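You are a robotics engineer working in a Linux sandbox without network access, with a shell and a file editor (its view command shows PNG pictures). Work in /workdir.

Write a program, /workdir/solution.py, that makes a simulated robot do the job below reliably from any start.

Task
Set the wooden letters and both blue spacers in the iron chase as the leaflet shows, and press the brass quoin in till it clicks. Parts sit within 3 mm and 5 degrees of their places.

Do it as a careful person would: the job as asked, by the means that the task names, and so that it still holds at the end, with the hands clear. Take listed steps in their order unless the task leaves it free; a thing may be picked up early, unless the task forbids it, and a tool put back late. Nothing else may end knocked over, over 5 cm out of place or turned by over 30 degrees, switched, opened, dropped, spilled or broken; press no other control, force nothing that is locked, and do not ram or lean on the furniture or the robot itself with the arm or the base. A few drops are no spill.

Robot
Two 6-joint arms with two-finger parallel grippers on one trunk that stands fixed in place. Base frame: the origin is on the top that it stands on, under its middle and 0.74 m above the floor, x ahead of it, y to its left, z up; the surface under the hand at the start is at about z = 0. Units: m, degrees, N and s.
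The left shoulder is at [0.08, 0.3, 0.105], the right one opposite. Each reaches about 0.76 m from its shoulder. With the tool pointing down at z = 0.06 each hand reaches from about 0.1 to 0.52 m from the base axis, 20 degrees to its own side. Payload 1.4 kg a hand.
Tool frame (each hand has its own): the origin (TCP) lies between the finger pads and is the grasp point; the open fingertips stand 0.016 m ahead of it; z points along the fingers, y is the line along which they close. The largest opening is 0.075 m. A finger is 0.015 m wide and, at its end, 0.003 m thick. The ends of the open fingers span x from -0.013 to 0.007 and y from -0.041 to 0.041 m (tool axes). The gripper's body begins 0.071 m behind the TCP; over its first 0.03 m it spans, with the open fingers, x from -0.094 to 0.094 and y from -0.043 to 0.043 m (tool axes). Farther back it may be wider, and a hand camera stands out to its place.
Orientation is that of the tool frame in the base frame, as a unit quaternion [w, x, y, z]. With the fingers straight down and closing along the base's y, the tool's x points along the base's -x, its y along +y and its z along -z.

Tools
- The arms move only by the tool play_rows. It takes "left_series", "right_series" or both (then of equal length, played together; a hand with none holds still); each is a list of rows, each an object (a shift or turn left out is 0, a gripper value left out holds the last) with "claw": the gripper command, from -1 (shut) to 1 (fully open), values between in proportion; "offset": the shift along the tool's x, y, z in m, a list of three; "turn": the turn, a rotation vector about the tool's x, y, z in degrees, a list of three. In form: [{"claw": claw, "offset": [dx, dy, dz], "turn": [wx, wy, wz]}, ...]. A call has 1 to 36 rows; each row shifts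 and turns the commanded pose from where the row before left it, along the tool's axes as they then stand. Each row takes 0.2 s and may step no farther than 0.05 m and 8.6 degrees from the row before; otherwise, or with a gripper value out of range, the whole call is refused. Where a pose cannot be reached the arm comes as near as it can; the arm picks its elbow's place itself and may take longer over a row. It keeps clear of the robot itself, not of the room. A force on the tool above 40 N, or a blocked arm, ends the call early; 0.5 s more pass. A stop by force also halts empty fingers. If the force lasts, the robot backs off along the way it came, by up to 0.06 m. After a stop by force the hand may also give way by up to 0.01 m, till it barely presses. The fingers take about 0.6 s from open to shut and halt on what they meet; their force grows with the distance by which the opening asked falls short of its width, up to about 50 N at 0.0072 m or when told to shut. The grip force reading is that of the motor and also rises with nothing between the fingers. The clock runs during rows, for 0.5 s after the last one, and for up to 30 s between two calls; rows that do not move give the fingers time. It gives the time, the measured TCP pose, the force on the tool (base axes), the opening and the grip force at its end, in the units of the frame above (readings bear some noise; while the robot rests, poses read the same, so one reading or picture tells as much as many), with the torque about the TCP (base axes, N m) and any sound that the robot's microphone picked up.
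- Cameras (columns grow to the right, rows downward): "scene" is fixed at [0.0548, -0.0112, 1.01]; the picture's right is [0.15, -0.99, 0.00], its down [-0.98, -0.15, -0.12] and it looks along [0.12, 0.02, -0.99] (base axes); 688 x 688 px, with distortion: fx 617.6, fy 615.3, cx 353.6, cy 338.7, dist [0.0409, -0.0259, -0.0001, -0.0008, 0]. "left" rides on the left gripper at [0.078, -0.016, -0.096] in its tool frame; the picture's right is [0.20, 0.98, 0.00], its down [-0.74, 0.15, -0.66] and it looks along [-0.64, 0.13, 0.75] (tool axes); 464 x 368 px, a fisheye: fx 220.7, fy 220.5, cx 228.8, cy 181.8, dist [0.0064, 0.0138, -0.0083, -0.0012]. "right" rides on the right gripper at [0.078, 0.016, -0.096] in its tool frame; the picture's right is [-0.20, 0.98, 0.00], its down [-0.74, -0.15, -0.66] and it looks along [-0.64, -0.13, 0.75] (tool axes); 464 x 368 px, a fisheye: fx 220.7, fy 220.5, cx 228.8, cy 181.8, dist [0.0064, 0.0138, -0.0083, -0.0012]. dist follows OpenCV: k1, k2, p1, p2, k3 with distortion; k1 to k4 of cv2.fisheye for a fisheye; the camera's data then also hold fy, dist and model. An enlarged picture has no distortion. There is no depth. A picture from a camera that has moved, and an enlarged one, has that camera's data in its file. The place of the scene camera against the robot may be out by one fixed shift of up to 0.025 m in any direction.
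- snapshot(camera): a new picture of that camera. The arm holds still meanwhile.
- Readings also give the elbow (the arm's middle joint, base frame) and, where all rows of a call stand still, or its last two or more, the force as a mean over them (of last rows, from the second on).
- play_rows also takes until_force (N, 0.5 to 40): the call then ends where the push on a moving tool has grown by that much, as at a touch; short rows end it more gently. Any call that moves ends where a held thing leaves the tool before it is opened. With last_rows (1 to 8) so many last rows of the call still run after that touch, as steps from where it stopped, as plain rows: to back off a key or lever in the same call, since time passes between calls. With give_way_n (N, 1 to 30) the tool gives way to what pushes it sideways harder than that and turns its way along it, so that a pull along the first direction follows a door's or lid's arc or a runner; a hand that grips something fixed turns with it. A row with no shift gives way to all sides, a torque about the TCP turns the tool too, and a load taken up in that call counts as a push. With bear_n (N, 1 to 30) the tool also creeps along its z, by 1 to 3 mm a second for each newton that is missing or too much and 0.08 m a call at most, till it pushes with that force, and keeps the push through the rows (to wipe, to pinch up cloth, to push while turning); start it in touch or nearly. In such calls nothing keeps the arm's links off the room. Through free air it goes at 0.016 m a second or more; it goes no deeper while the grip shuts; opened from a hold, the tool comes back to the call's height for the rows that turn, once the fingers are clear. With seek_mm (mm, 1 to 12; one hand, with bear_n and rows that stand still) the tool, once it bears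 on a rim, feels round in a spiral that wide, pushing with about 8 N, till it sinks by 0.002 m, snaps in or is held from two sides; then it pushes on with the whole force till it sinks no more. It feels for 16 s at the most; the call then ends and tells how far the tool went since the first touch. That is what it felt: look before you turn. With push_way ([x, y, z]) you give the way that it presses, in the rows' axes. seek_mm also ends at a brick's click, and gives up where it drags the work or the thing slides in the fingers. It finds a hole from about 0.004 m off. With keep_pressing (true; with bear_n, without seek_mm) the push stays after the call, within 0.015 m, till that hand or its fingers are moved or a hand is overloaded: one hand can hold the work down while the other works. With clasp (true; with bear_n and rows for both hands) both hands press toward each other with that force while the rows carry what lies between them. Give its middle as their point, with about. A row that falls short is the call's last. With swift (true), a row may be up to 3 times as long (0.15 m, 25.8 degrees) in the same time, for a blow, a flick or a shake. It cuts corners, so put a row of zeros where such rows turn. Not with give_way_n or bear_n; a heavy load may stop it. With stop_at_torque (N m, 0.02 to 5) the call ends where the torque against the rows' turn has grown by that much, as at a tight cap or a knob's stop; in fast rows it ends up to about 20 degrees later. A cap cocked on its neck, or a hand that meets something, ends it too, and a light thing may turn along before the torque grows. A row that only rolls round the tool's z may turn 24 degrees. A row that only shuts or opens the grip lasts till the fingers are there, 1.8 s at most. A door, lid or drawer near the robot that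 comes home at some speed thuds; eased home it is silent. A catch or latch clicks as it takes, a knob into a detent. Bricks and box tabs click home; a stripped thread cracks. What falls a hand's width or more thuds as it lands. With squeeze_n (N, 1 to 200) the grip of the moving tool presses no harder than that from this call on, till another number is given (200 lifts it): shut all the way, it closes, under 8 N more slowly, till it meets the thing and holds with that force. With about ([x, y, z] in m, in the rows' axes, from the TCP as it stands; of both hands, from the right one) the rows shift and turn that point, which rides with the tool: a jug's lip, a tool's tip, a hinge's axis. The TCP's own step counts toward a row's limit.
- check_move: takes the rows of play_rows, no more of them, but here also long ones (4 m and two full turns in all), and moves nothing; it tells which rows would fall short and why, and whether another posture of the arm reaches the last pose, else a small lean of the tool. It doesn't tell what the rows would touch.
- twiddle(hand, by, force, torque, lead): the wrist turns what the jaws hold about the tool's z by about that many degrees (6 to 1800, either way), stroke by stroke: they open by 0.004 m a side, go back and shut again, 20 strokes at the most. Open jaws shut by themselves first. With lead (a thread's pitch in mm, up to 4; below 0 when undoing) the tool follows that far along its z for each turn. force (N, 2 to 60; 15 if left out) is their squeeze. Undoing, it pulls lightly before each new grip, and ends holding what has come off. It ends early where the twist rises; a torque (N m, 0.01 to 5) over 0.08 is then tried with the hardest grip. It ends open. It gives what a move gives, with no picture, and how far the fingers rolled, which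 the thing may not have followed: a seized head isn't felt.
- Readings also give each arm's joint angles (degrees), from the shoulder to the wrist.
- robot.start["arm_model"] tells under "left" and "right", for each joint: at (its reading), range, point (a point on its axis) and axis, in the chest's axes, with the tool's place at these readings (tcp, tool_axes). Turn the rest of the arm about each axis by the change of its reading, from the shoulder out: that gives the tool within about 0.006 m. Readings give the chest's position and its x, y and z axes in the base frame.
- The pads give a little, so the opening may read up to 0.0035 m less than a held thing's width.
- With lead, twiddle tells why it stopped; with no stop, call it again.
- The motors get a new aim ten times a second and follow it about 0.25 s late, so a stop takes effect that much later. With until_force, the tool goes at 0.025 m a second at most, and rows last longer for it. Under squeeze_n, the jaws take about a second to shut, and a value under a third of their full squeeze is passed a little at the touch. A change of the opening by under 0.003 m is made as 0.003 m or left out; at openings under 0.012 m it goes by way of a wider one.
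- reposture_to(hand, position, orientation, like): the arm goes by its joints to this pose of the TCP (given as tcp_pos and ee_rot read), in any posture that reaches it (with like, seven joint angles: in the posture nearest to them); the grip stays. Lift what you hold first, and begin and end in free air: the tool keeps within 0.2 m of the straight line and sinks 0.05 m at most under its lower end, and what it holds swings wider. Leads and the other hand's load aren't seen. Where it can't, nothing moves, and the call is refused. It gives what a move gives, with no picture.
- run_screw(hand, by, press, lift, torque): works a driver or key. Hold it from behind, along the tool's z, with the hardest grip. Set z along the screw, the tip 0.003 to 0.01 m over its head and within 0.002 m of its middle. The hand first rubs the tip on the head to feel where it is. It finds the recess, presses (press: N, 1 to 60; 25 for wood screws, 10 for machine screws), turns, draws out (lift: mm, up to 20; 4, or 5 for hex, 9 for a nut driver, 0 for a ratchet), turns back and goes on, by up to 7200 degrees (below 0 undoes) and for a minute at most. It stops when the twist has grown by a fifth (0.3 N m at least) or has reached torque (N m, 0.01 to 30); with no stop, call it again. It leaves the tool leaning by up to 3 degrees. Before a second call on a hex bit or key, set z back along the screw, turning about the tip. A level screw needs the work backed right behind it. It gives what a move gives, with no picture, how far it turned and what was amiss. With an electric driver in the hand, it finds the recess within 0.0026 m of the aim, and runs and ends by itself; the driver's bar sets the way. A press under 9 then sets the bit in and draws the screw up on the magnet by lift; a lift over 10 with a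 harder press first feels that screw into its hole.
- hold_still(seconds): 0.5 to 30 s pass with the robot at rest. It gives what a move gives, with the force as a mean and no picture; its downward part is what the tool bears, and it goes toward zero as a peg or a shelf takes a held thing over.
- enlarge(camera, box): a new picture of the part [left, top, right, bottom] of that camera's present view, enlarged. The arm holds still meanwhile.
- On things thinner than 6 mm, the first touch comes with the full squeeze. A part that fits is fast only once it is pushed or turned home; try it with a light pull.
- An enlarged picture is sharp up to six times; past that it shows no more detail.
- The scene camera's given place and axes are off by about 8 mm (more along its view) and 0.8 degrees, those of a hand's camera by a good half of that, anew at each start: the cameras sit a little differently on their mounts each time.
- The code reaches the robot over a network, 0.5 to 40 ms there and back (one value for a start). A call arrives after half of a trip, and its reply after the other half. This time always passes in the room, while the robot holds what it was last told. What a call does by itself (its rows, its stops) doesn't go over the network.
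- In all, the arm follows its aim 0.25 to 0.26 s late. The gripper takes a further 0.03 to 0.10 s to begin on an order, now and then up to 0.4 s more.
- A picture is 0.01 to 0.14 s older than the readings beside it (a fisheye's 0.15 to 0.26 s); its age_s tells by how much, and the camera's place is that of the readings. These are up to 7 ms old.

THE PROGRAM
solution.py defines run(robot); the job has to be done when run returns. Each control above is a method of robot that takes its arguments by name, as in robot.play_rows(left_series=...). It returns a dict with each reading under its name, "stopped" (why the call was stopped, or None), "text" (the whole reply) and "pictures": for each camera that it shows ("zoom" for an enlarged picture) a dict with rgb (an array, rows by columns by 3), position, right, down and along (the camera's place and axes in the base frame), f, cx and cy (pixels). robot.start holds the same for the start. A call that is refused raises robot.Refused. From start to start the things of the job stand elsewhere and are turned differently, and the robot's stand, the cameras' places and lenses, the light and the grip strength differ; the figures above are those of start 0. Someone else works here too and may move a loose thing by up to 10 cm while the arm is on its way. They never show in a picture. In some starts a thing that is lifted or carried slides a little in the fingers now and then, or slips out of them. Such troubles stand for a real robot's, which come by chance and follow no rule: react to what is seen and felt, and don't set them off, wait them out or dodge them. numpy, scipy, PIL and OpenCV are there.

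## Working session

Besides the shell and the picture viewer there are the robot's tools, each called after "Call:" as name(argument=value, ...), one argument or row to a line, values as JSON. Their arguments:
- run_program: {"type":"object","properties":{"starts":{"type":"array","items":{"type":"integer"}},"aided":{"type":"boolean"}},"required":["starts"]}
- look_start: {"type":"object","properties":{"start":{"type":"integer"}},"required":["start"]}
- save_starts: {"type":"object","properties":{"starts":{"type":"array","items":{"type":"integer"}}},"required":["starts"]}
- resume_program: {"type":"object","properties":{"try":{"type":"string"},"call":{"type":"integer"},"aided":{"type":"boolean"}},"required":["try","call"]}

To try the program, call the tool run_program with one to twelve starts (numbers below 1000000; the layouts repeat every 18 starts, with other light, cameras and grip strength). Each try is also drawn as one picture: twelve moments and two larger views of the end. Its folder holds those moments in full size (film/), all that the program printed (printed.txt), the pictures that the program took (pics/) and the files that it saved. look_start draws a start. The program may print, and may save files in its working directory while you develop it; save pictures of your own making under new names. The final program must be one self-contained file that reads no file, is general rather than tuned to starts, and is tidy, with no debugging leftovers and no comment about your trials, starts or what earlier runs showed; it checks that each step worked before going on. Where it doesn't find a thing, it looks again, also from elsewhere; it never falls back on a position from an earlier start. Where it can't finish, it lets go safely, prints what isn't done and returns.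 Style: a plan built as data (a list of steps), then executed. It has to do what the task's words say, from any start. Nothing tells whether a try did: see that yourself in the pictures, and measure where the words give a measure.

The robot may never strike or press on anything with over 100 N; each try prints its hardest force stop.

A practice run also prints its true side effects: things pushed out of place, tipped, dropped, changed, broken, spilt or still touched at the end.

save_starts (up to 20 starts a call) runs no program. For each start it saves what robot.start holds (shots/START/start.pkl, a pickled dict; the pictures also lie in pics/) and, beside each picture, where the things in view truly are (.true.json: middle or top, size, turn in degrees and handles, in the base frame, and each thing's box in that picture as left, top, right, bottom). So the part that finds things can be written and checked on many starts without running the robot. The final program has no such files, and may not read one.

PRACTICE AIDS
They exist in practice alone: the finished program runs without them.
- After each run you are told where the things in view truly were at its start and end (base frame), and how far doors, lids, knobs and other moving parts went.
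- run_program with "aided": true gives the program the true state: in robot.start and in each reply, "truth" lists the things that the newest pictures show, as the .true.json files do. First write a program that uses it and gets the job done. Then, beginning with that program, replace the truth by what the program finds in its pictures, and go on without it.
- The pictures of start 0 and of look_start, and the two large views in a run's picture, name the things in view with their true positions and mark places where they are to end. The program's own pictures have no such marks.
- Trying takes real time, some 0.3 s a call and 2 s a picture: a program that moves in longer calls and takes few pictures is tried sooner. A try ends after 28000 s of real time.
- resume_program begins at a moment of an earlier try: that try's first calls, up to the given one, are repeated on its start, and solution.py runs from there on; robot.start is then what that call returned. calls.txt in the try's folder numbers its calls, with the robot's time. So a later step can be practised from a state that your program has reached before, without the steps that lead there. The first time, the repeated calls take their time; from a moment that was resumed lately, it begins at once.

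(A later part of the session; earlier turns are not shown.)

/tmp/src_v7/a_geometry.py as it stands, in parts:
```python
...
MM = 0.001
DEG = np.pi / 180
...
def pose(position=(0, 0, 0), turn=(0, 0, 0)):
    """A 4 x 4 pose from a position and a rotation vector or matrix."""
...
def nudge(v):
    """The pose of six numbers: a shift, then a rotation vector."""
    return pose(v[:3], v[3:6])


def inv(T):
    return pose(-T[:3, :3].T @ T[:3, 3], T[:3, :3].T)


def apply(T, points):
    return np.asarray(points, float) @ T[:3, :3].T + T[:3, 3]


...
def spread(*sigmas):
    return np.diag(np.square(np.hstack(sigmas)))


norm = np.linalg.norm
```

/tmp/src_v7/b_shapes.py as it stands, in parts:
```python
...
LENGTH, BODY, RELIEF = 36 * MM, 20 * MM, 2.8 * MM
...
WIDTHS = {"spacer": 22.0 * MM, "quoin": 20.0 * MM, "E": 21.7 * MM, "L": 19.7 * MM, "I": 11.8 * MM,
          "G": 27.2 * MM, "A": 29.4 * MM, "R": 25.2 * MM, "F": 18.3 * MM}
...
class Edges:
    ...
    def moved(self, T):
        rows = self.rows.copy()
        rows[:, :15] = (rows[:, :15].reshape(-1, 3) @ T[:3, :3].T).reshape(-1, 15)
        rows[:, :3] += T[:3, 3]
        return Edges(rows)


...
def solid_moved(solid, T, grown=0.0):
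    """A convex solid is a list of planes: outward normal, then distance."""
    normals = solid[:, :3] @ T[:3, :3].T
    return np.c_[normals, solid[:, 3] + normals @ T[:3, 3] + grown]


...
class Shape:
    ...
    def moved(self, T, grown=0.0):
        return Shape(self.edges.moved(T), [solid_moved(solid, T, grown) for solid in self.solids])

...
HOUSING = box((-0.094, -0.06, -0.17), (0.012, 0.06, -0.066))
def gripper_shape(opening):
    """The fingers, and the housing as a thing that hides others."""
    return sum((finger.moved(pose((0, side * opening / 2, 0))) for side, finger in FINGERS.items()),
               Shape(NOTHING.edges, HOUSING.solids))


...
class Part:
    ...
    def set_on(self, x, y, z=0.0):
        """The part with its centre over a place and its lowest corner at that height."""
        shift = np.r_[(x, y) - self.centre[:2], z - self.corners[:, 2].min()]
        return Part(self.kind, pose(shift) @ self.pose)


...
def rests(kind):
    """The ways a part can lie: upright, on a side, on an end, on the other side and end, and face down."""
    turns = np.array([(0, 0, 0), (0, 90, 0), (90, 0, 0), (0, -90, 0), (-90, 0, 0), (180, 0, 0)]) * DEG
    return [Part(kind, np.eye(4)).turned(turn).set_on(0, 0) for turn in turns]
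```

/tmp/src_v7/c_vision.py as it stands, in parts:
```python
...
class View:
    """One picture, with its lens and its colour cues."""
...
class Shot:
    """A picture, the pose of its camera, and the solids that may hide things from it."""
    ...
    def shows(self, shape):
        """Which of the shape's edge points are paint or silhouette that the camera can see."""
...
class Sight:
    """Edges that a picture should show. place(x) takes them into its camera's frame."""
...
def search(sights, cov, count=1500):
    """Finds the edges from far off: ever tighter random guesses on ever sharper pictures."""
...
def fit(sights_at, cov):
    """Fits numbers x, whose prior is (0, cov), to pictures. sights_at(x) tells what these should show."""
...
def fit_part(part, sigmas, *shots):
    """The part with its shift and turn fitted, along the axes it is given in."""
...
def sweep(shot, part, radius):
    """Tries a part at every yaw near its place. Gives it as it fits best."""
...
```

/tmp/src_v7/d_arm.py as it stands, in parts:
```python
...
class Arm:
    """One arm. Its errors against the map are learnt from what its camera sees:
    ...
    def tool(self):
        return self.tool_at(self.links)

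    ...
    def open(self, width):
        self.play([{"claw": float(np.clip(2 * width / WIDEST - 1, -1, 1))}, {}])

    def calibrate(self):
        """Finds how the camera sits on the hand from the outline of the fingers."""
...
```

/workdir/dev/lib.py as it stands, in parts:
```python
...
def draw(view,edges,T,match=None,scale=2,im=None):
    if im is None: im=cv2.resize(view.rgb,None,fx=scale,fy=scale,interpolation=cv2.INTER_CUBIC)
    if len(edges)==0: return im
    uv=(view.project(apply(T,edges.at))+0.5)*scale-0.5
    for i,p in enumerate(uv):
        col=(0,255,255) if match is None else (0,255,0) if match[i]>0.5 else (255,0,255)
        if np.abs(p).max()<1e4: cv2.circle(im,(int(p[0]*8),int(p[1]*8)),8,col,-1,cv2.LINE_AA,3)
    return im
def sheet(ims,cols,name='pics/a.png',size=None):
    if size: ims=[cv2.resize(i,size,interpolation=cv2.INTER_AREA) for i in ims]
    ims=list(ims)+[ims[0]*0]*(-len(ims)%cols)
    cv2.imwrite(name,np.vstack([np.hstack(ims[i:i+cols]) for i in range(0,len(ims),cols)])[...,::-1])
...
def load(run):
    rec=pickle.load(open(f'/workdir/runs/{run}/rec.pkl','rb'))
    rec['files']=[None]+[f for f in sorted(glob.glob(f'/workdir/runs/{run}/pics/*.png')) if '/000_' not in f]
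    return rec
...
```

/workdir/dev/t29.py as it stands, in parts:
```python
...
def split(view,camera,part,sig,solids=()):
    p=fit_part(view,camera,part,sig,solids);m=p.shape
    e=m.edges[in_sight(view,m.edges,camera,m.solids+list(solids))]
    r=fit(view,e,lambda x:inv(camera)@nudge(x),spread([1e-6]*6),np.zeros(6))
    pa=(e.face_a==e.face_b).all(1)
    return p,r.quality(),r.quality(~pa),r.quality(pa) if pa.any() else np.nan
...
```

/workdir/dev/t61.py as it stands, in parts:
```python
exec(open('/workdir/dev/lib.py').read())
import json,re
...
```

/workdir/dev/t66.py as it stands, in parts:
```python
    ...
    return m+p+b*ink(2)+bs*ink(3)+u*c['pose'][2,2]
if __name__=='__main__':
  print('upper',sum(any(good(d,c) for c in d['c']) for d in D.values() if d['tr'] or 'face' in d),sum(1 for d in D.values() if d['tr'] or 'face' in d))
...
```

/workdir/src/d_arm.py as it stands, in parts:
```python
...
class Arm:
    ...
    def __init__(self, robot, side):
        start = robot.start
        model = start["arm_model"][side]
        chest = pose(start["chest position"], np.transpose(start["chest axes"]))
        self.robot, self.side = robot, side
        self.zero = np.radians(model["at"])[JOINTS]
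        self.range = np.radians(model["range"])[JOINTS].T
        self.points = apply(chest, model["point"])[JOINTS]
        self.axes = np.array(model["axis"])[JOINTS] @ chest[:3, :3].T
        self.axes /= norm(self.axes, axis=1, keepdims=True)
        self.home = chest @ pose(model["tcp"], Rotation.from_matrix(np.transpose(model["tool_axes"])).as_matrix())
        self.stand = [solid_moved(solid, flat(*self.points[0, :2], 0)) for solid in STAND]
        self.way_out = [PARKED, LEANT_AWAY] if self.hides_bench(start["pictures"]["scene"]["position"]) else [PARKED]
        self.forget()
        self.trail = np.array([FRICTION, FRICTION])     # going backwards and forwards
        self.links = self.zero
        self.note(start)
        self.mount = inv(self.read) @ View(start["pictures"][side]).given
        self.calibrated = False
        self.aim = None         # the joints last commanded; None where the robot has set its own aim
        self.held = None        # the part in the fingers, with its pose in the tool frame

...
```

View /workdir/pics/a.png

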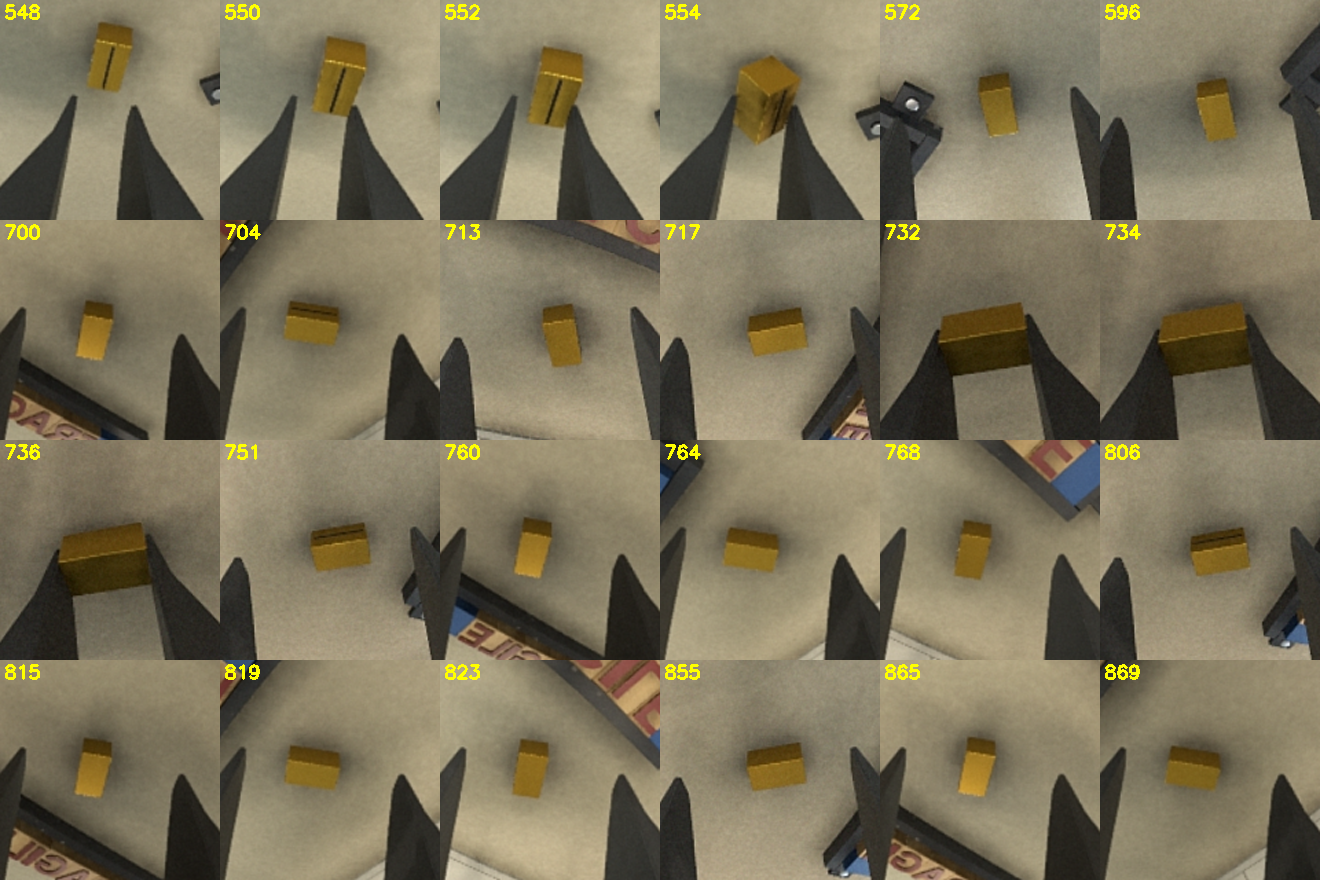

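```bash
cd /workdir && cat > dev/t70.py <<'EOF'
exec(open('/workdir/dev/lib.py').read())
import json
D='runs/050_start1018/pics/'
def pic(n,D=D):
    f=glob.glob(f'{D}{n:03d}_*.png')[0]
    return dict(json.load(open(f[:-4]+'.json')),rgb=cv2.imread(f)[...,::-1])
if __name__=='__main__':
    for n in 548,550,552,554,833,835,837,839:
        p=pic(n);print(n,np.array(p['position'])*1000,np.array(p['along']),np.array(p['right']))
    ims=[]
    for n in 548,550,552,554,833,835,837,839:
        im=cv2.resize(pic(n)['rgb'][95:215,165:285],(330,330),interpolation=cv2.INTER_CUBIC);cv2.putText(im,str(n),(4,18),0,0.6,(255,255,0),2);ims.append(im)
    sheet(ims,4)
EOF
python3 dev/t70.py; sed -n 1,400p src/b_shapes.py | sed -n '/^@dataclass/,$p' | head -210
```

```text
548 [  77.  -141.5  147.8] [ 0.68 -0.44 -0.58] [ 0.5   0.86 -0.07]
550 [  79.3 -153.3  121.8] [ 0.69 -0.43 -0.58] [ 0.48  0.87 -0.07]
552 [  79.5 -153.3  115.1] [ 0.69 -0.41 -0.59] [ 0.47  0.88 -0.06]
554 [  83.5 -147.   110.6] [ 0.69 -0.4  -0.6 ] [ 0.48  0.88 -0.02]
833 [339.3  30.9 199.2] [-0.09 -0.07 -0.99] [ 0.92  0.37 -0.11]
835 [342.4  34.8 175.1] [-0.08 -0.06 -0.99] [ 0.92  0.38 -0.1 ]
837 [338.1  35.6 174. ] [-0.09 -0.07 -0.99] [ 0.91  0.4  -0.11]
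839 [344.6  31.  156.7] [-0.09 -0.06 -0.99] [ 0.92  0.38 -0.11]
@dataclass
class Shape:
    edges: Edges
    solids: list

    def moved(self, T, grown=0.0):
        return Shape(self.edges.moved(T), [solid_moved(solid, T, grown) for solid in self.solids])

    def __add__(self, other):
        return Shape(joined([self.edges, other.edges]), self.solids + other.solids)


NOTHING = Shape(joined([]), [])


def frustum(foot, head, look=(LIGHT, -0.5), pitch=2 * MM):
    """The body between two level rectangles, each given as (x from, x to, y from, y to, z)."""
    corners = np.array([[[r[i], r[2 + j], r[4]] for i, j in np.ndindex(2, 2)] for r in (foot, head)])
    corners = corners.reshape(2, 2, 2, 3)
    planes, sets = np.zeros((3, 2, 4)), []
    for axis, side in np.ndindex(3, 2):
        a, b, c, d = corners.take(side, axis).reshape(4, 3)
        normal = np.cross(d - a, c - b)
        normal *= np.sign(normal @ (a - corners.mean((0, 1, 2)))) / norm(normal)
        planes[axis, side] = *normal, normal @ a
    for (i, j), (side_i, side_j) in product([(0, 1), (0, 2), (1, 2)], np.ndindex(2, 2)):
        face_a, face_b = planes[i, side_i, :3], planes[j, side_j, :3]
        sets.append(line_edges(*corners.take(side_j, j).take(side_i, i), face_a, face_b,
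                               face_a + face_b, look, pitch))
    return Shape(joined(sets), [planes.reshape(6, 4)])


def box(low, high, *how):
    span = low[0], high[0], low[1], high[1]
    return frustum((*span, low[2]), (*span, high[2]), *how)


def column(x, y, radius, height):
    """An upright cylinder, as a solid."""
    return np.vstack([np.c_[CIRCLE, np.zeros(len(CIRCLE)), CIRCLE @ (x, y) + radius], (*UP, height)])


def paint(outline, z, look, pitch=1.5 * MM):
    """A level outline that runs anticlockwise round the paint."""
    corners = np.c_[outline, np.full(len(outline), z)]
    return Shape(joined(line_edges(a, b, UP, UP, np.cross(b - a, UP) / norm(b - a), look, pitch)
                        for a, b in zip(corners, np.roll(corners, -1, 0))), [])


def rectangle(half_x, half_y):
    return np.array([[-1, -1], [1, -1], [1, 1], [-1, 1]]) * [half_x, half_y]


def part_shape(kind):
    """A part's frame stands in the middle of its foot; y points to the top of the letter."""
    half = np.array([WIDTHS[kind], LENGTH]) / 2 - 0.2 * MM     # the edges are rounded
    look = {"spacer": (WARM, -0.5), "quoin": (WARM, 0.4)}.get(kind, (WARM, 0.2))
    shape = box((*-half, 0), (*half, BODY), look)
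    if kind == "quoin":
        shape += paint(rectangle(0.8 * MM, 16 * MM), BODY, (LIGHT, -0.4))
    for outline in GLYPHS.get(kind, []):
        shape += paint(np.reshape(outline, (-1, 2)) * MM, BODY + RELIEF, (RED, 0.3))
    return shape


def chase_shape():
    """The chase's frame stands in its middle; x runs from the first spacer to the quoin.
    The edges of its foot are left out, as they are lost in its shadow."""
    (a, b), (c, d), iron = CHASE_HALF, WELL_HALF, (LIGHT, -0.4)
    half = box((a - 5 * MM, -12 * MM, 0), (a + 22 * MM, 12 * MM, 5.2 * MM), iron)
    half += paint(CIRCLE * 4.4 * MM + [a + 12 * MM, 0], 8.2 * MM, (LIGHT, 0.4))     # the head of its bolt
    half.solids += box((-a, d, 0), (a, b, RIM)).solids + box((c, -b, 0), (a, b, RIM)).solids
    shape = (half + half.moved(flat(0, 0, np.pi))
             + Shape(box((-a, -b, 0), (a, b, RIM), iron, 3 * MM).edges, box((-a, -b, 0), (a, b, FLOOR)).solids)
             + paint(rectangle(a, b), RIM, (WARM, -0.12), 6 * MM)
             + paint(rectangle(c + 1.2 * MM, d + 1.2 * MM), RIM, (LIGHT, -0.15), 4 * MM))
    return Shape(shape.edges[shape.edges.at[:, 2] > 5 * MM], shape.solids)


# Cuts through one finger of the shut gripper, in the tool frame: x from, x to, y from, y to, z.
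FINGER_CUTS = np.array([[-4.7, 7.0, -0.3, 2.8, 16.0], [-29.9, 6.9, 1.0, 7.5, -10.6],
                        [-47.1, 7.4, 2.0, 16.1, -32.0], [-70.0, 8.0, 2.0, 32.0, -71.0]]) * MM


def finger_shape(side):
    cuts = FINGER_CUTS * [1, 1, side, side, 1]
    shape = sum((frustum(a, b, pitch=1.3 * MM) for a, b in zip(cuts, cuts[1:])), NOTHING)
    edges = shape.edges
    lengthwise = (edges.step[:, 2] != 0) & (edges.at[:, 2] > cuts[2, 4])
    return Shape(edges[lengthwise | (edges.at[:, 2] > TIP - 0.1 * MM)], shape.solids)


SHAPES = {kind: part_shape(kind) for kind in WIDTHS} | {"chase": chase_shape()}
FINGERS = {side: finger_shape(side) for side in (1, -1)}
ONE_WAY = set(GLYPHS) - {"I"}                # these don't look the same after half a turn
HOUSING = box((-0.094, -0.06, -0.17), (0.012, 0.06, -0.066))


def gripper_shape(opening):
    """The fingers, and the housing as a thing that hides others."""
    return sum((finger.moved(pose((0, side * opening / 2, 0))) for side, finger in FINGERS.items()),
               Shape(NOTHING.edges, HOUSING.solids))


def finger_points():
    cuts = [[np.interp(-z, -FINGER_CUTS[:, 4], column) for column in FINGER_CUTS.T]
            for z in TIP - np.r_[0:40:3, 55, 70] * MM]
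    return np.array([(x, y, z) for x0, x1, y0, y1, z in cuts for y in (y0, y1)
                     for x in np.linspace(x0, x1, 2 + int((x1 - x0) / (4 * MM)))])


FINGER_POINTS = finger_points()
BODY_CUTS = [(-0.094, -0.05, 0.05, -0.048), (-0.094, 0.01, 0.05, -0.071),   # x from, x to, half width, z
             (0.01, 0.094, 0.03, -0.092), (0.01, 0.103, 0.035, -0.108), (-0.115, 0.112, 0.04, -0.125),
             (-0.115, 0.04, 0.04, -0.17), (-0.05, 0.05, 0.05, -0.27)]
BODY_POINTS = np.array([(x, y, z) for x0, x1, half, z in BODY_CUTS
                        for x in np.linspace(x0, x1, 7) for y in np.linspace(-half, half, 7)])


def gripper_points(opening):
    """Points all over the gripper, to check what it would touch."""
    finger = FINGER_POINTS + (0, opening / 2, 0)
    return np.vstack([finger, finger * (1, -1, 1), BODY_POINTS])


@dataclass(eq=False)
class Part:
    kind: str
    pose: np.ndarray
    match: float = 1.0      # how well its edges and its paint fitted the pictures it was last seen in
    paint: float = 0.0

    @property
    def shape(self):
        return SHAPES[self.kind].moved(self.pose)

    @property
    def size(self):
        return np.array([WIDTHS[self.kind], LENGTH, BODY])

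    @property
    def centre(self):
        return apply(self.pose, (0, 0, BODY / 2))

    @property
    def corners(self):
        top = BODY + RELIEF * (self.kind in GLYPHS)
        return apply(self.pose, [(*xy, z) for xy in rectangle(*self.size[:2] / 2) for z in (0, top)])

    @property
    def upright(self):
        return self.pose[2, 2] > 0.99

    def turned(self, turn):
        """The part turned about its centre by a rotation vector along its own axes."""
        centre = pose((0, 0, BODY / 2))
        return Part(self.kind, self.pose @ centre @ pose(turn=turn) @ inv(centre))

    def squared(self, axis):
        """The part turned by as little as sets two of its faces square to the axis."""
        nearest = max(self.pose[:3, :3].T, key=lambda own: abs(own @ axis))
        turn = Rotation.align_vectors([axis * np.sign(nearest @ axis)], [nearest])[0].as_rotvec()
        return self.turned(turn @ self.pose[:3, :3])

    def set_on(self, x, y, z=0.0):
        """The part with its centre over a place and its lowest corner at that height."""
        shift = np.r_[(x, y) - self.centre[:2], z - self.corners[:, 2].min()]
        return Part(self.kind, pose(shift) @ self.pose)


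@cache
def rests(kind):
    """The ways a part can lie: upright, on a side, on an end, on the other side and end, and face down."""
    turns = np.array([(0, 0, 0), (0, 90, 0), (90, 0, 0), (0, -90, 0), (-90, 0, 0), (180, 0, 0)]) * DEG
    return [Part(kind, np.eye(4)).turned(turn).set_on(0, 0) for turn in turns]
```

View /workdir/pics/a.png

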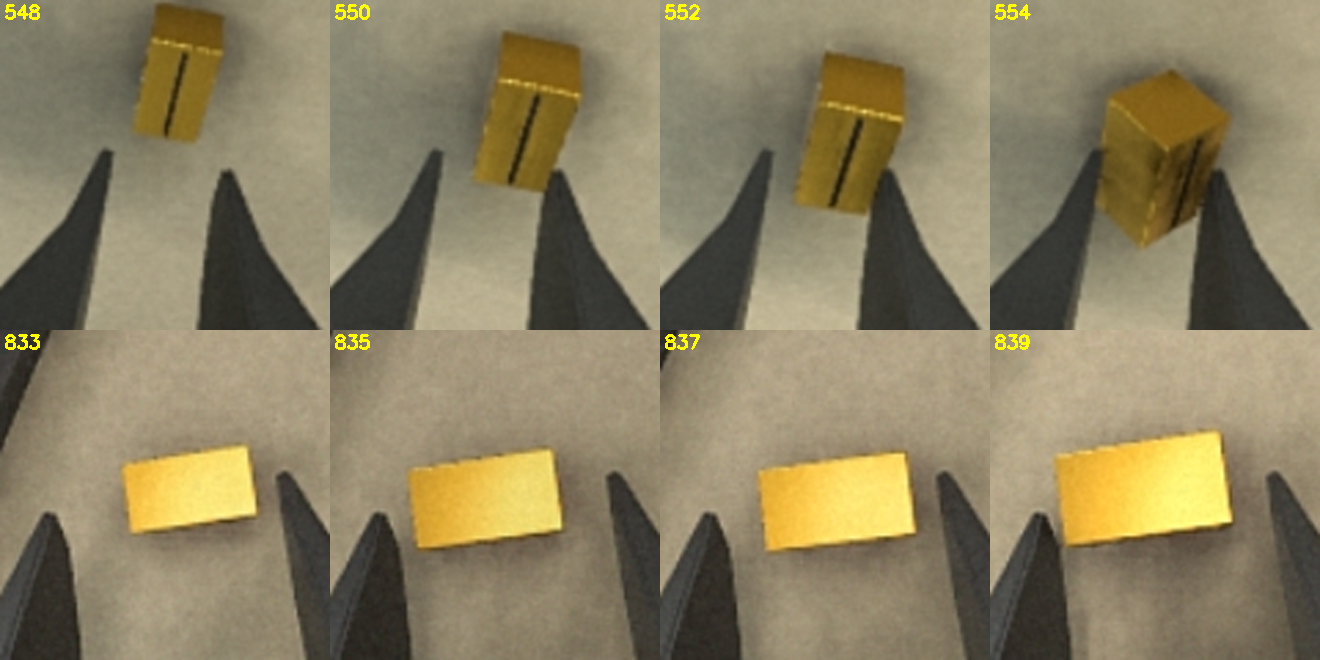

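```bash
cd /workdir && cat > dev/t71.py <<'EOF'
exec(open('/workdir/dev/t70.py').read().split("if __name__")[0])
class R(Fake):
    def enlarge(s,camera,box): return {'pictures':{'zoom':pic(1 if camera=='left' else 2)}}
r=R(1018);arm=Arm(r,'left');arm.calibrate();print(arm.calibrated,arm.mount[:3,3]*1000)
nom=inv(arm.read)@View(r.start['pictures']['left']).given
ims=[]
for n in 548,550,552,554,665,667,669,671,673:
    v=View(pic(n));tool=v.given@inv(nom);cam=tool@arm.mount
    best=max((Shot(v,arm.mount),w) for w in [0])[0]
    # opening
    ws=np.arange(18,34,1)*MM
    sc=[fit(lambda x:[Sight(v,(f:=Shape(gripper_shape(w).edges,HOUSING.solids)).edges[Shot(v,arm.mount).shows(f)],lambda x:inv(arm.mount@nudge(x)))],spread([0.1*MM]*3,[0.02*DEG]*3)).match for w in ws];w=ws[np.argmax(sc)]
    shot=Shot(v,cam,[solid_moved(s,tool,1.5*MM) for s in gripper_shape(w).solids])
    c=[]
    for z in (-6,0,6):
        g=rests('quoin')[0].set_on(0.165,-0.201,z*MM)
        p=sweep(shot,g,25*MM);p=fit_part(p,[3*MM,3*MM,4*MM,3*DEG,3*DEG,5*DEG],shot);c.append(p)
    p=max(c,key=lambda p:p.match)
    top=apply(inv(tool)@p.pose,(0,0,BODY))
    print(n,'w',w*1000,round(max(sc),2),'tcp',tool[:3,3]*1000,'m',round(p.match,2),'base',p.pose[:3,3]*1000,'top in tool',top*1000,'z axis in tool',(inv(tool)@p.pose)[:3,2],'x',(inv(tool)@p.pose)[:3,0])
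    sh=p.shape+gripper_shape(w).moved(tool);im=draw(v,sh.edges[Shot(v,cam).shows(sh)],inv(cam),scale=3)[285:645,495:855];ims.append(im)
sheet(ims,5,size=(260,260));print(WIDTHS,LENGTH,BODY)
EOF
python3 dev/t71.py
```

```text
True [  84.36  -14.66 -103.52]
548 w 26.000000000000004 1.0 tcp [ 161.13 -196.91   74.25] m 0.99 base [ 169.52 -204.17   -3.32] top in tool [ 3.35  1.89 58.43] z axis in tool [-0.22 -0.02 -0.98] x [ 0.    1.   -0.02]
550 w 26.000000000000004 1.0 tcp [ 164.64 -206.9    48.3 ] m 0.98 base [ 170.09 -203.62   -2.23] top in tool [ 5.73  6.3  29.91] z axis in tool [-0.22 -0.04 -0.98] x [-0.01  1.   -0.04]
552 w 26.000000000000004 0.99 tcp [ 165.28 -204.9    40.69] m 0.96 base [ 171.52 -203.15   -2.77] top in tool [ 2.48  4.97 23.48] z axis in tool [-0.19 -0.04 -0.98] x [-0.01  1.   -0.04]
554 w 26.000000000000004 0.94 tcp [ 169.33 -196.62   34.91] m 0.24 base [ 176.99 -201.19   -5.5 ] top in tool [-4.24  1.13 21.8 ] z axis in tool [-0.2   0.03 -0.98] x [-0.14  0.99  0.06]
665 w 32.0 1.0 tcp [ 175.96 -182.19   45.08] m 0.7 base [ 180.76 -186.3     0.93] top in tool [-2.07 -1.18 25.05] z axis in tool [-0.22 -0.05 -0.97] x [-0.03  1.   -0.04]
667 w 32.0 0.98 tcp [ 175.43 -184.61   28.85] m 0.71 base [ 183.3  -189.27   -1.58] top in tool [-5.9   1.29 11.86] z axis in tool [-0.16 -0.02 -0.99] x [-0.03  1.   -0.01]
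669 w 32.0 0.96 tcp [ 175.06 -184.28   28.27] m 0.71 base [ 179.2  -185.89    1.88] top in tool [-3.66  0.38  7.31] z axis in tool [-0.24 -0.06 -0.97] x [-0.02  1.   -0.05]
671 w 32.0 0.99 tcp [ 175.08 -184.76   35.82] m 0.7 base [ 181.   -187.59   -0.69] top in tool [-2.74  1.01 17.46] z axis in tool [-0.2  -0.03 -0.98] x [-0.04  1.   -0.03]
673 w 32.0 0.97 tcp [ 174.25 -184.49   28.69] m 0.71 base [ 178.44 -186.28    1.97] top in tool [-3.72  0.44  7.65] z axis in tool [-0.24 -0.05 -0.97] x [-0.02  1.   -0.05]
{'spacer': 0.022, 'quoin': 0.02, 'E': 0.0217, 'L': 0.0197, 'I': 0.011800000000000001, 'G': 0.0272, 'A': 0.0294, 'R': 0.0252, 'F': 0.0183} 0.036000000000000004 0.02
```

View /workdir/pics/a.png

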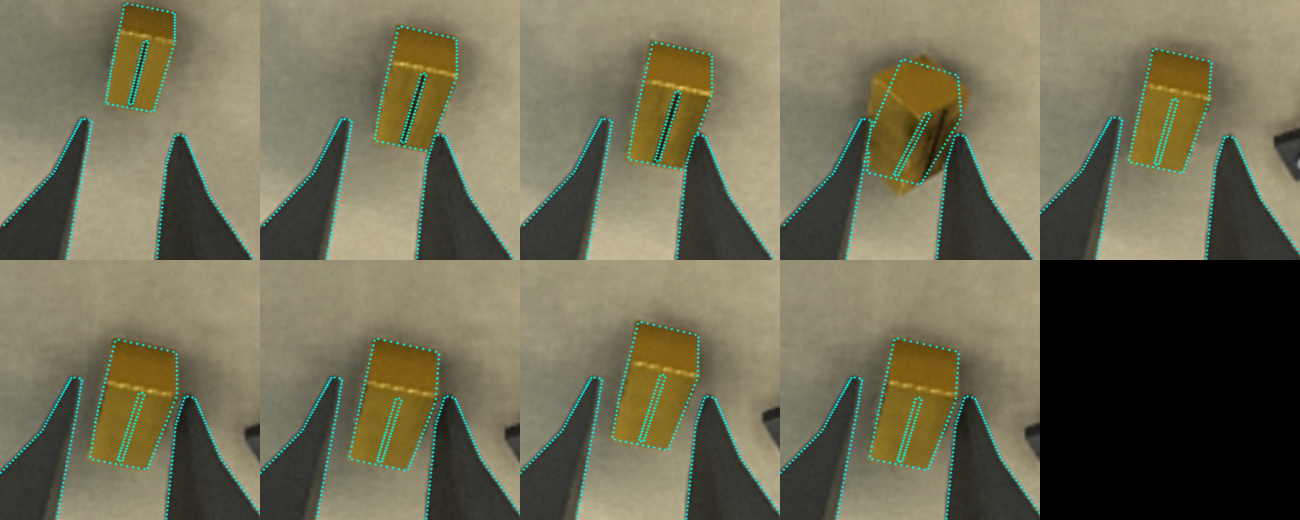

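```bash
cd /workdir && cat > dev/t72.py <<'EOF'
import glob,re,numpy as np,collections
np.set_printoptions(precision=1,suppress=True,linewidth=200)
rows=[];takes=[]
vec=lambda s:np.array(list(map(float,re.findall(r'-?\d+\.?\d*(?:e-?\d+)?',s))))
for f in sorted(glob.glob('runs/0[34]*/dbg.txt')):
    if int(f[5:8])<34: continue
    cur=None
    for l in open(f):
        if ' PLAN ' in l or 'INJECT post' in l or 'INJECT cramp' in l:
            w=re.search(r' w (\d+)',l)
            cur=dict(f=f[5:-8],n=l[:5],w=int(w[1]) if w else None,open=None,gos=[],sees=0,end=None,inj='INJECT' in l);takes.append(cur)
        elif cur and cur['end'] is None:
            if '  open ' in l:
                o=float(l.split('open ')[1].split()[0])
                if cur['open'] is None: cur['open']=o
                elif o==0: cur['end']='closed'
            elif '  go ' in l:
                m=re.search(r'go (.) \[(.*?)\] miss \[(.*?)\]',l);p=vec(m[2]);sh=np.array([80,300 if m[1]=='l' else -300])
                cur['gos'].append((np.linalg.norm(p[:2]-sh),p[2],vec(m[3])[:3],(p[:2]-sh)/np.linalg.norm(p[:2]-sh)))
            elif '  see ' in l: cur['sees']+=1
            elif 'TROUBLE' in l: cur['end']=l.split('TROUBLE')[1].strip()
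T=[t for t in takes if t['gos'] and not t['inj']]
print(len(T),collections.Counter((re.sub(r'the \w+ ','',t['end'] or '-'),min(t['sees'],1)) for t in T))
for t in T:
    if t['end']!='closed' and t['sees']>0: print(t['f'],t['n'],t['end'],'reach',round(t['gos'][-1][0]),'spare',(t['open']-t['w'])/2,[(round(g[1]),g[2].round().tolist()) for g in t['gos']])
for lo,hi in (0,200),(200,300),(300,400),(400,440),(440,480),(480,520),(520,700):
    S=[t for t in T if lo<=t['gos'][0][0]<hi];G=[g for t in S for g in t['gos'][1:]]
    if not G: continue
    M=np.array([(g[2][:2]@g[3],g[2][0]*g[3][1]-g[2][1]*g[3][0],g[2][2]) for g in G])
    print(lo,hi,len(S),'moves/take',round(len(G)/len(S),1),'rms radial,lateral,z',np.sqrt((M**2).mean(0)),'p98',np.percentile(np.abs(M),98,axis=0),'max',np.abs(M).max(0),'narrow',round(np.mean([(t['open']-t['w'])/2<4 for t in S]),2))
EOF
python3 dev/t72.py; sed -n '/^def gap/,/^$/p' src/a_geometry.py
```

```text
560 Counter({('closed', 1): 544, ('is not where it was', 0): 13, ('hand did not get to its place', 1): 2, ('is not where it was', 1): 1})
034_start46 [377  the left hand did not get to its place reach 506 spare 3.0 [(73, [-2.0, -2.0, -0.0]), (45, [2.0, -8.0, -3.0]), (45, [2.0, -9.0, -5.0]), (45, [2.0, -9.0, -6.0]), (45, [2.0, -10.0, -4.0])]
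041_start100 [494  the left hand did not get to its place reach 518 spare 3.0 [(73, [-6.0, 3.0, -6.0]), (45, [-0.0, 9.0, -5.0]), (45, [-2.0, -4.0, -9.0]), (45, [-2.0, 7.0, -10.0]), (45, [-2.0, 8.0, -17.0])]
045_start114 [190  the L is not where it was reach 522 spare 6.0 [(73, [-2.0, 1.0, 1.0]), (43, [-0.0, -0.0, 2.0]), (27, [0.0, -0.0, -1.0])]
0 200 57 moves/take 2.1 rms radial,lateral,z [0.9 0.6 1. ] p98 [2.5 1.8 2.3] max [3.7 2.3 3. ] narrow 0.14
200 300 198 moves/take 2.0 rms radial,lateral,z [0.8 0.5 1.1] p98 [1.8 1.5 2.5] max [2.5 2.1 3.7] narrow 0.07
300 400 186 moves/take 2.3 rms radial,lateral,z [1.2 0.5 1.6] p98 [3.  1.3 3.6] max [5.  2.7 5. ] narrow 0.03
400 440 76 moves/take 2.4 rms radial,lateral,z [1.2 0.5 2. ] p98 [2.8 1.5 4.7] max [5.  1.7 7.5] narrow 0.03
440 480 19 moves/take 2.6 rms radial,lateral,z [0.9 0.6 2.5] p98 [1.9 1.9 6.5] max [2.6 1.9 6.5] narrow 0.05
480 520 20 moves/take 2.6 rms radial,lateral,z [3.3 0.8 4. ] p98 [ 9.5  2.2 10. ] max [10.4  2.5 17.1] narrow 0.35
520 700 4 moves/take 2.5 rms radial,lateral,z [1.1 0.3 2.9] p98 [2.1 0.7 6.1] max [2.1 0.8 6.2] narrow 0.0
def gap(A, B):
    """Shift and turn from pose A to pose B, along the axes they are given in."""
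    return np.r_[B[:3, 3] - A[:3, 3], rotvec(B[:3, :3] @ A[:3, :3].T)]
```

```bash
cd /workdir && grep -A22 "^\[494.*PLAN" runs/041_start100/dbg.txt | cut -c1-190; grep -A22 "^\[377.*PLAN" runs/034_start46/dbg.txt | cut -c1-190; python3 - <<'EOF'
exec(open('dev/lib.py').read())
for run,a in ('041_start100',494),('034_start46',377):
    rec=load(run)
    for g in rec['glides']:
        if a<g['n']<a+22: print(g['n'],g['side'],'q',(g['q']/DEG).round(1),'way',((g['q']-g['links0'])/DEG).round(1),'mot-q',((g['motors']-g['q'])/DEG).round(1),'aim-mot',((g['aim']-g['motors'])/DEG).round(1),g['F'])
EOF
```

```text
[494 707.8 p186] PLAN 9 quoin stopover left cost 8.62 1.16 w 20 from [ 141.75 -213.3     0.  ] 46 to [296. -46.   0.] 0 up [0. 0. 1.] [0. 0. 1.] t 4.6
[495 714.0 p186]   open 26.0 25.8 0.0
[499 726.8 p186]   go l [ 138.53 -210.17   73.  ] miss [-5.57  3.42 -6.21 -1.86 -0.16 -0.18] F [0.7, -2.2, 1.9]
[500 726.8 p187]   locate l 0.73 [-0.51  0.39 -0.68  0.16  0.09 -0.1 ]
[500 726.8 p187]   see quoin [ 0.38 -0.67  0.    0.    0.    0.15]
[501 729.4 p187]   go l [ 138.9  -210.84   44.61] miss [-0.25  8.56 -5.37  1.14  0.48 -0.  ] F [-1.3, 4.6, 1.3]
[502 729.4 p188]   locate l 0.7 [ 1.64  0.18 -0.03 -0.02 -0.04  0.14]
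[502 729.4 p188]   see quoin [-0.13 -0.09  0.    0.    0.    0.19]
[503 732.0 p188]   go l [ 138.77 -210.94   44.61] miss [-2.06 -4.07 -9.25 -0.86  0.43 -0.14] F [-0.6, 0.4, 2.0]
[504 732.0 p189]   locate l 0.54 [-1.97 -0.16 -0.7   0.08  0.16 -0.17]
[504 732.0 p189]   see quoin [-1.26 -3.51  0.    0.    0.    0.34]
[505 734.9 p189]   go l [ 137.49 -214.47   44.61] miss [ -2.1    6.53 -10.08   0.62   0.17  -0.3 ] F [-0.2, -4.2, -1.3]
[506 734.9 p190]   locate l 0.69 [ 0.18 -0.43 -0.47 -0.08  0.05  0.01]
[506 734.9 p190]   see quoin [-0.16 -0.14  0.    0.    0.   -0.78]
[507 737.3 p190]   go l [ 137.38 -214.57   44.61] miss [ -1.73   7.93 -17.07   1.85   0.4   -0.14] F [-2.1, 3.9, 0.4]
[508 737.3 p191]   locate l 0.71 [-2.36 -0.96  1.2  -0.22  0.1  -0.18]
[508 737.3 p191]   see quoin [-0.04  0.17  0.    0.    0.   -1.06]
[508 737.3 p191] TROUBLE the left hand did not get to its place
[509 738.3 p191] NOTE play_rows None ['left hand out of reach, approached as far as the arm can: row 2 (row 2: joint 4 at its end (1 is at the shoulder); short by 0.007 m and 0.0 degrees)']
[509 738.3 p191] TROUBLE the left arm stopped: out of reach
[511 741.2 p191]   go l [ 133.72 -205.61   73.  ] miss [-0.54  3.51  2.9  -2.39 -0.55  0.02] F [0.7, -2.3, -0.2]
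[518 754.1 p194] SURVEY loose [('quoin', 0.76)] odd []
[518 754.1 p194]   row [('spacer', 0.94, -0.4, 0.0), ('E', 0.99, -0.2, 0.0), ('L', 0.76, -0.3, 0.0), ('I', 0.71, -0.4, 0.0), ('G', 0.83, -0.3, 0.0), ('A', 0.73, -0.6, 0.0), ('R', 0.84, -0.6,
[377 487.1 p150] PLAN 9 quoin stopover left cost 7.55 1.16 w 20 from [ 160.48 -202.35    0.  ] 46 to [314. -34.   0.] 0 up [0. 0. 1.] [0. 0. 1.] t 2.7
[378 491.3 p150]   open 26.0 25.8 0.1
[381 500.0 p150]   go l [ 157.23 -199.24   73.  ] miss [-1.78 -1.9  -0.42 -2.9  -0.52 -0.55] F [-1.1, 2.4, -0.1]
[382 500.0 p151]   locate l 0.77 [-1.53  0.17 -0.61  0.05  0.23 -0.1 ]
[382 500.0 p151]   see quoin [ 1.11 -1.22  0.    0.    0.    0.86]
[383 502.4 p151]   go l [ 158.3  -200.5    44.61] miss [ 1.91 -7.85 -2.7  -1.82 -1.58  0.01] F [-0.1, 3.4, -0.2]
[384 502.4 p152]   locate l 0.69 [-0.59 -0.07 -0.42  0.05  0.09 -0.07]
[384 502.4 p152]   see quoin [-0.09 -0.01  0.    0.    0.   -0.1 ]
[385 504.9 p152]   go l [ 158.21 -200.51   44.61] miss [ 1.85 -9.25 -4.69 -1.98 -1.56  0.04] F [-0.6, -0.3, 3.3]
[386 504.9 p153]   locate l 0.69 [-0.23 -0.7   0.27 -0.15  0.04 -0.02]
[386 504.9 p153]   see quoin [-0.14  0.16  0.    0.    0.    0.06]
[387 507.3 p153]   go l [ 158.07 -200.36   44.61] miss [ 1.97 -9.34 -6.18 -1.92 -1.55 -0.27] F [0.0, -3.8, 7.0]
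[388 507.3 p154]   locate l 0.68 [-0.21 -0.51  1.41 -0.18 -0.08 -0.04]
[388 507.3 p154]   see quoin [ 0.02  0.28  0.    0.    0.   -0.13]
[389 509.9 p154]   go l [ 158.1  -200.07   44.61] miss [  1.96 -10.22  -3.66  -2.12  -1.65  -0.16] F [0.6, -2.8, 8.5]
[390 509.9 p155]   locate l 0.71 [-0.69  0.25 -0.45  0.12  0.08 -0.08]
[390 509.9 p155]   see quoin [ 0.03 -0.04  0.    0.    0.    0.01]
[390 509.9 p155] TROUBLE the left hand did not get to its place
[391 510.7 p155] NOTE play_rows None ['left hand out of reach, approached as far as the arm can: row 1 (row 1: joint 4 at its end (1 is at the shoulder); short by 0.008 m and 0.0 degrees)']
[391 510.7 p155] TROUBLE the left arm stopped: out of reach
[393 513.8 p155]   go l [ 159.62 -209.22   73.  ] miss [  0.32   0.28 -34.7   -0.05  -0.04   0.04] F [-0.1, -0.6, 13.0]
[399 524.0 p158] SURVEY loose [('quoin', 0.7)] odd []
[399 524.0 p158]   row [('spacer', 0.94, 0.1, -0.0), ('E', 0.98, 0.1, -0.0), ('L', 0.74, 0.0, -0.0), ('I', 0.73, -0.1, -0.0), ('G', 0.83, -0.1, -0.0), ('A', 0.82, -0.4, -0.0), ('R', 0.84, -0
496 left q [-70.   5.  92.  72.  90.   0.] way [ 65.1 -25.9  27.5  -2.1  -0.1  -0.5] mot-q [ 0.6  0.9 -1.1  0.3 -0.2 -0.2] aim-mot [ 0.3 -1.9  1.4 -0.5 -0.4 -0.5] [0.6, 2.9, 1.5]
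497 left q [20.  5. 92. 72. 90.  0.] way [89.6 -1.   1.1 -0.4  0.1  0.1] mot-q [ 0.  -0.4  0.9 -0.6 -0.1 -0.3] aim-mot [ 0.7 -1.1 -0.   0.2  0.6  0.9] [2.0, -0.5, 0.7]
499 left q [77.8 64.3 16.8 86.8 97.3 36.3] way [ 58.   59.6 -76.1  15.4   7.5  36.5] mot-q [ 0.7 -3.5  8.4 -3.8 -0.   0.4] aim-mot [ 0.1  5.2 -9.6  4.8  0.7  0.5] [0.7, -2.2, 1.9]
501 left q [77.7 68.2 15.3 86.7 97.2 36.4] way [-0.6  7.5 -9.9  3.7  0.  -0.2] mot-q [-0.4 -5.3 12.1 -5.2 -0.  -0.2] aim-mot [ -0.2   8.3 -13.6   6.2   0.1  -0.4] [-1.3, 4.6, 1.3]
503 left q [77.9 70.3 11.1 86.9 97.2 36.7] way [  0.4   7.5 -16.3   5.4   0.    0.4] mot-q [ 0.4 -4.5 11.5 -5.3 -0.4  0.2] aim-mot [  0.2   8.1 -13.4   6.5   0.4   0.5] [-0.6, 0.4, 2.0]
505 left q [78.1 65.7 20.4 84.3 98.  37.3] way [ 0.   0.  -2.2  2.7  1.1  0.5] mot-q [ 0.1 -1.8  5.7 -3.2 -0.3 -0.2] aim-mot [ 0.1  1.9 -7.6  4.3  1.   0.9] [-0.2, -4.2, -1.3]
507 left q [78.1 66.4 19.  85.1 97.6 36.4] way [ 0.   2.4 -7.1  3.9  0.  -0.7] mot-q [ 0.1  0.3  3.4 -1.6 -0.1 -0.1] aim-mot [ 0.   3.5 -5.3  2.7  0.2 -0.5] [-2.1, 3.9, 0.4]
511 left q [78.1 64.  17.1 88.  97.6 36. ] way [ 0.  -4.2  1.4  0.   0.  -0.1] mot-q [ 0.1 -1.4  2.  -0.3 -0.1  0.1] aim-mot [ 0.  -0.8 -1.4  0.4  0.  -0.6] [0.7, -2.3, -0.2]
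513 left q [20.  5. 92. 72. 90.  0.] way [-58.1 -57.7  72.9 -15.8  -7.6 -36.2] mot-q [-0.1  0.4 -0.6  0.4  0.3 -0.1] aim-mot [-0.4 -1.3  1.  -0.7 -0.8 -0.6] [0.7, -2.1, 2.0]
514 left q [-70.   5.  92.  72.  90.   0.] way [-90.1  -0.5   0.6  -0.5  -0.4   0. ] mot-q [-0.4 -0.5  0.3  0.   0.1  1.2] aim-mot [-0.2 -0.7  0.4 -0.5 -0.8 -0.4] [0.8, 1.4, 0.8]
515 left q [-135.   30.   65.   74.   90.    0.] way [-64.8  25.4 -27.3   1.9  -0.2  -1.1] mot-q [-0.5  2.1 -1.3  0.9 -0.4 -0.5] aim-mot [-0.   0.9 -0.6  0.3 -0.4 -0.2] [3.0, -3.2, -2.6]
379 left q [20.  5. 92. 72. 90.  0.] way [89.8  0.8  0.3  0.7 -0.1 -0.1] mot-q [ 0.3  0.1  0.7  0.1 -0.8 -1.1] aim-mot [ 0.5  0.7  0.2  0.3 -0.1  0.3] [-0.7, 0.0, -0.5]
381 left q [77.8 64.3 16.8 86.8 97.3 36.3] way [ 57.7  59.2 -75.8  14.8   8.   37.3] mot-q [ 0.4 -0.1  0.4 -0.6 -0.1 -0.2] aim-mot [ 0.3  1.3 -1.1  1.   0.8  0.9] [-1.1, 2.4, -0.1]
383 left q [78.  69.5 12.8 86.1 98.8 37.2] way [ 0.   5.4 -4.5  0.   1.6  1.2] mot-q [ 0.1 -2.8  6.6 -3.8  0.1  0.1] aim-mot [ 0.1  4.2 -7.5  3.9  0.7  0.7] [-0.1, 3.4, -0.2]
385 left q [78.  69.3 13.2 87.7 98.8 37.2] way [ 0.   2.7 -6.2  5.3  0.   0. ] mot-q [ 0.1 -2.6  6.6 -6.  -0.  -0. ] aim-mot [ 0.   5.3 -8.5  6.7  0.1  0.1] [-0.6, -0.3, 3.3]
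387 left q [78.  68.7 14.4 87.2 98.8 37. ] way [ 0.   2.1 -5.4  5.5  0.  -0.2] mot-q [ 0.1 -2.9  7.3 -6.5 -0.  -0.1] aim-mot [ 0.   7.1 -9.2  7.7  0.  -0.4] [0.0, -3.8, 7.0]
389 left q [78.  68.8 14.5 87.3 98.8 37. ] way [ 0.   2.9 -7.2  6.5  0.   0. ] mot-q [ 0.1 -2.2  5.6 -5.6 -0.  -0.1] aim-mot [ 0.   6.4 -7.5  6.7  0.   0. ] [0.6, -2.8, 8.5]
393 left q [78.  75.5  4.1 86.8 98.8 37. ] way [  0.    8.5 -14.6   4.2   0.    0. ] mot-q [  0.2 -11.   20.4  -7.6   0.1  -0.1] aim-mot [ -0.1  15.3 -22.3   8.8  -0.1   0. ] [-0.1, -0.6, 13.0]
395 left q [20.  5. 92. 72. 90.  0.] way [-58.  -59.6  67.5  -7.3  -8.8 -37. ] mot-q [-0.2  0.6 -0.6  0.3 -0.1  0.2] aim-mot [-0.4 -1.3  1.2 -0.7 -0.4 -0.7] [2.7, -2.1, 0.8]
396 left q [-70.   5.  92.  72.  90.   0.] way [-90.   -0.7   0.6  -0.4   0.   -0.3] mot-q [-0.1 -0.3  0.4 -0.3  0.8  0. ] aim-mot [-0.5 -0.8  0.5 -0.3 -0.  -0.6] [0.7, 2.2, 1.9]
```

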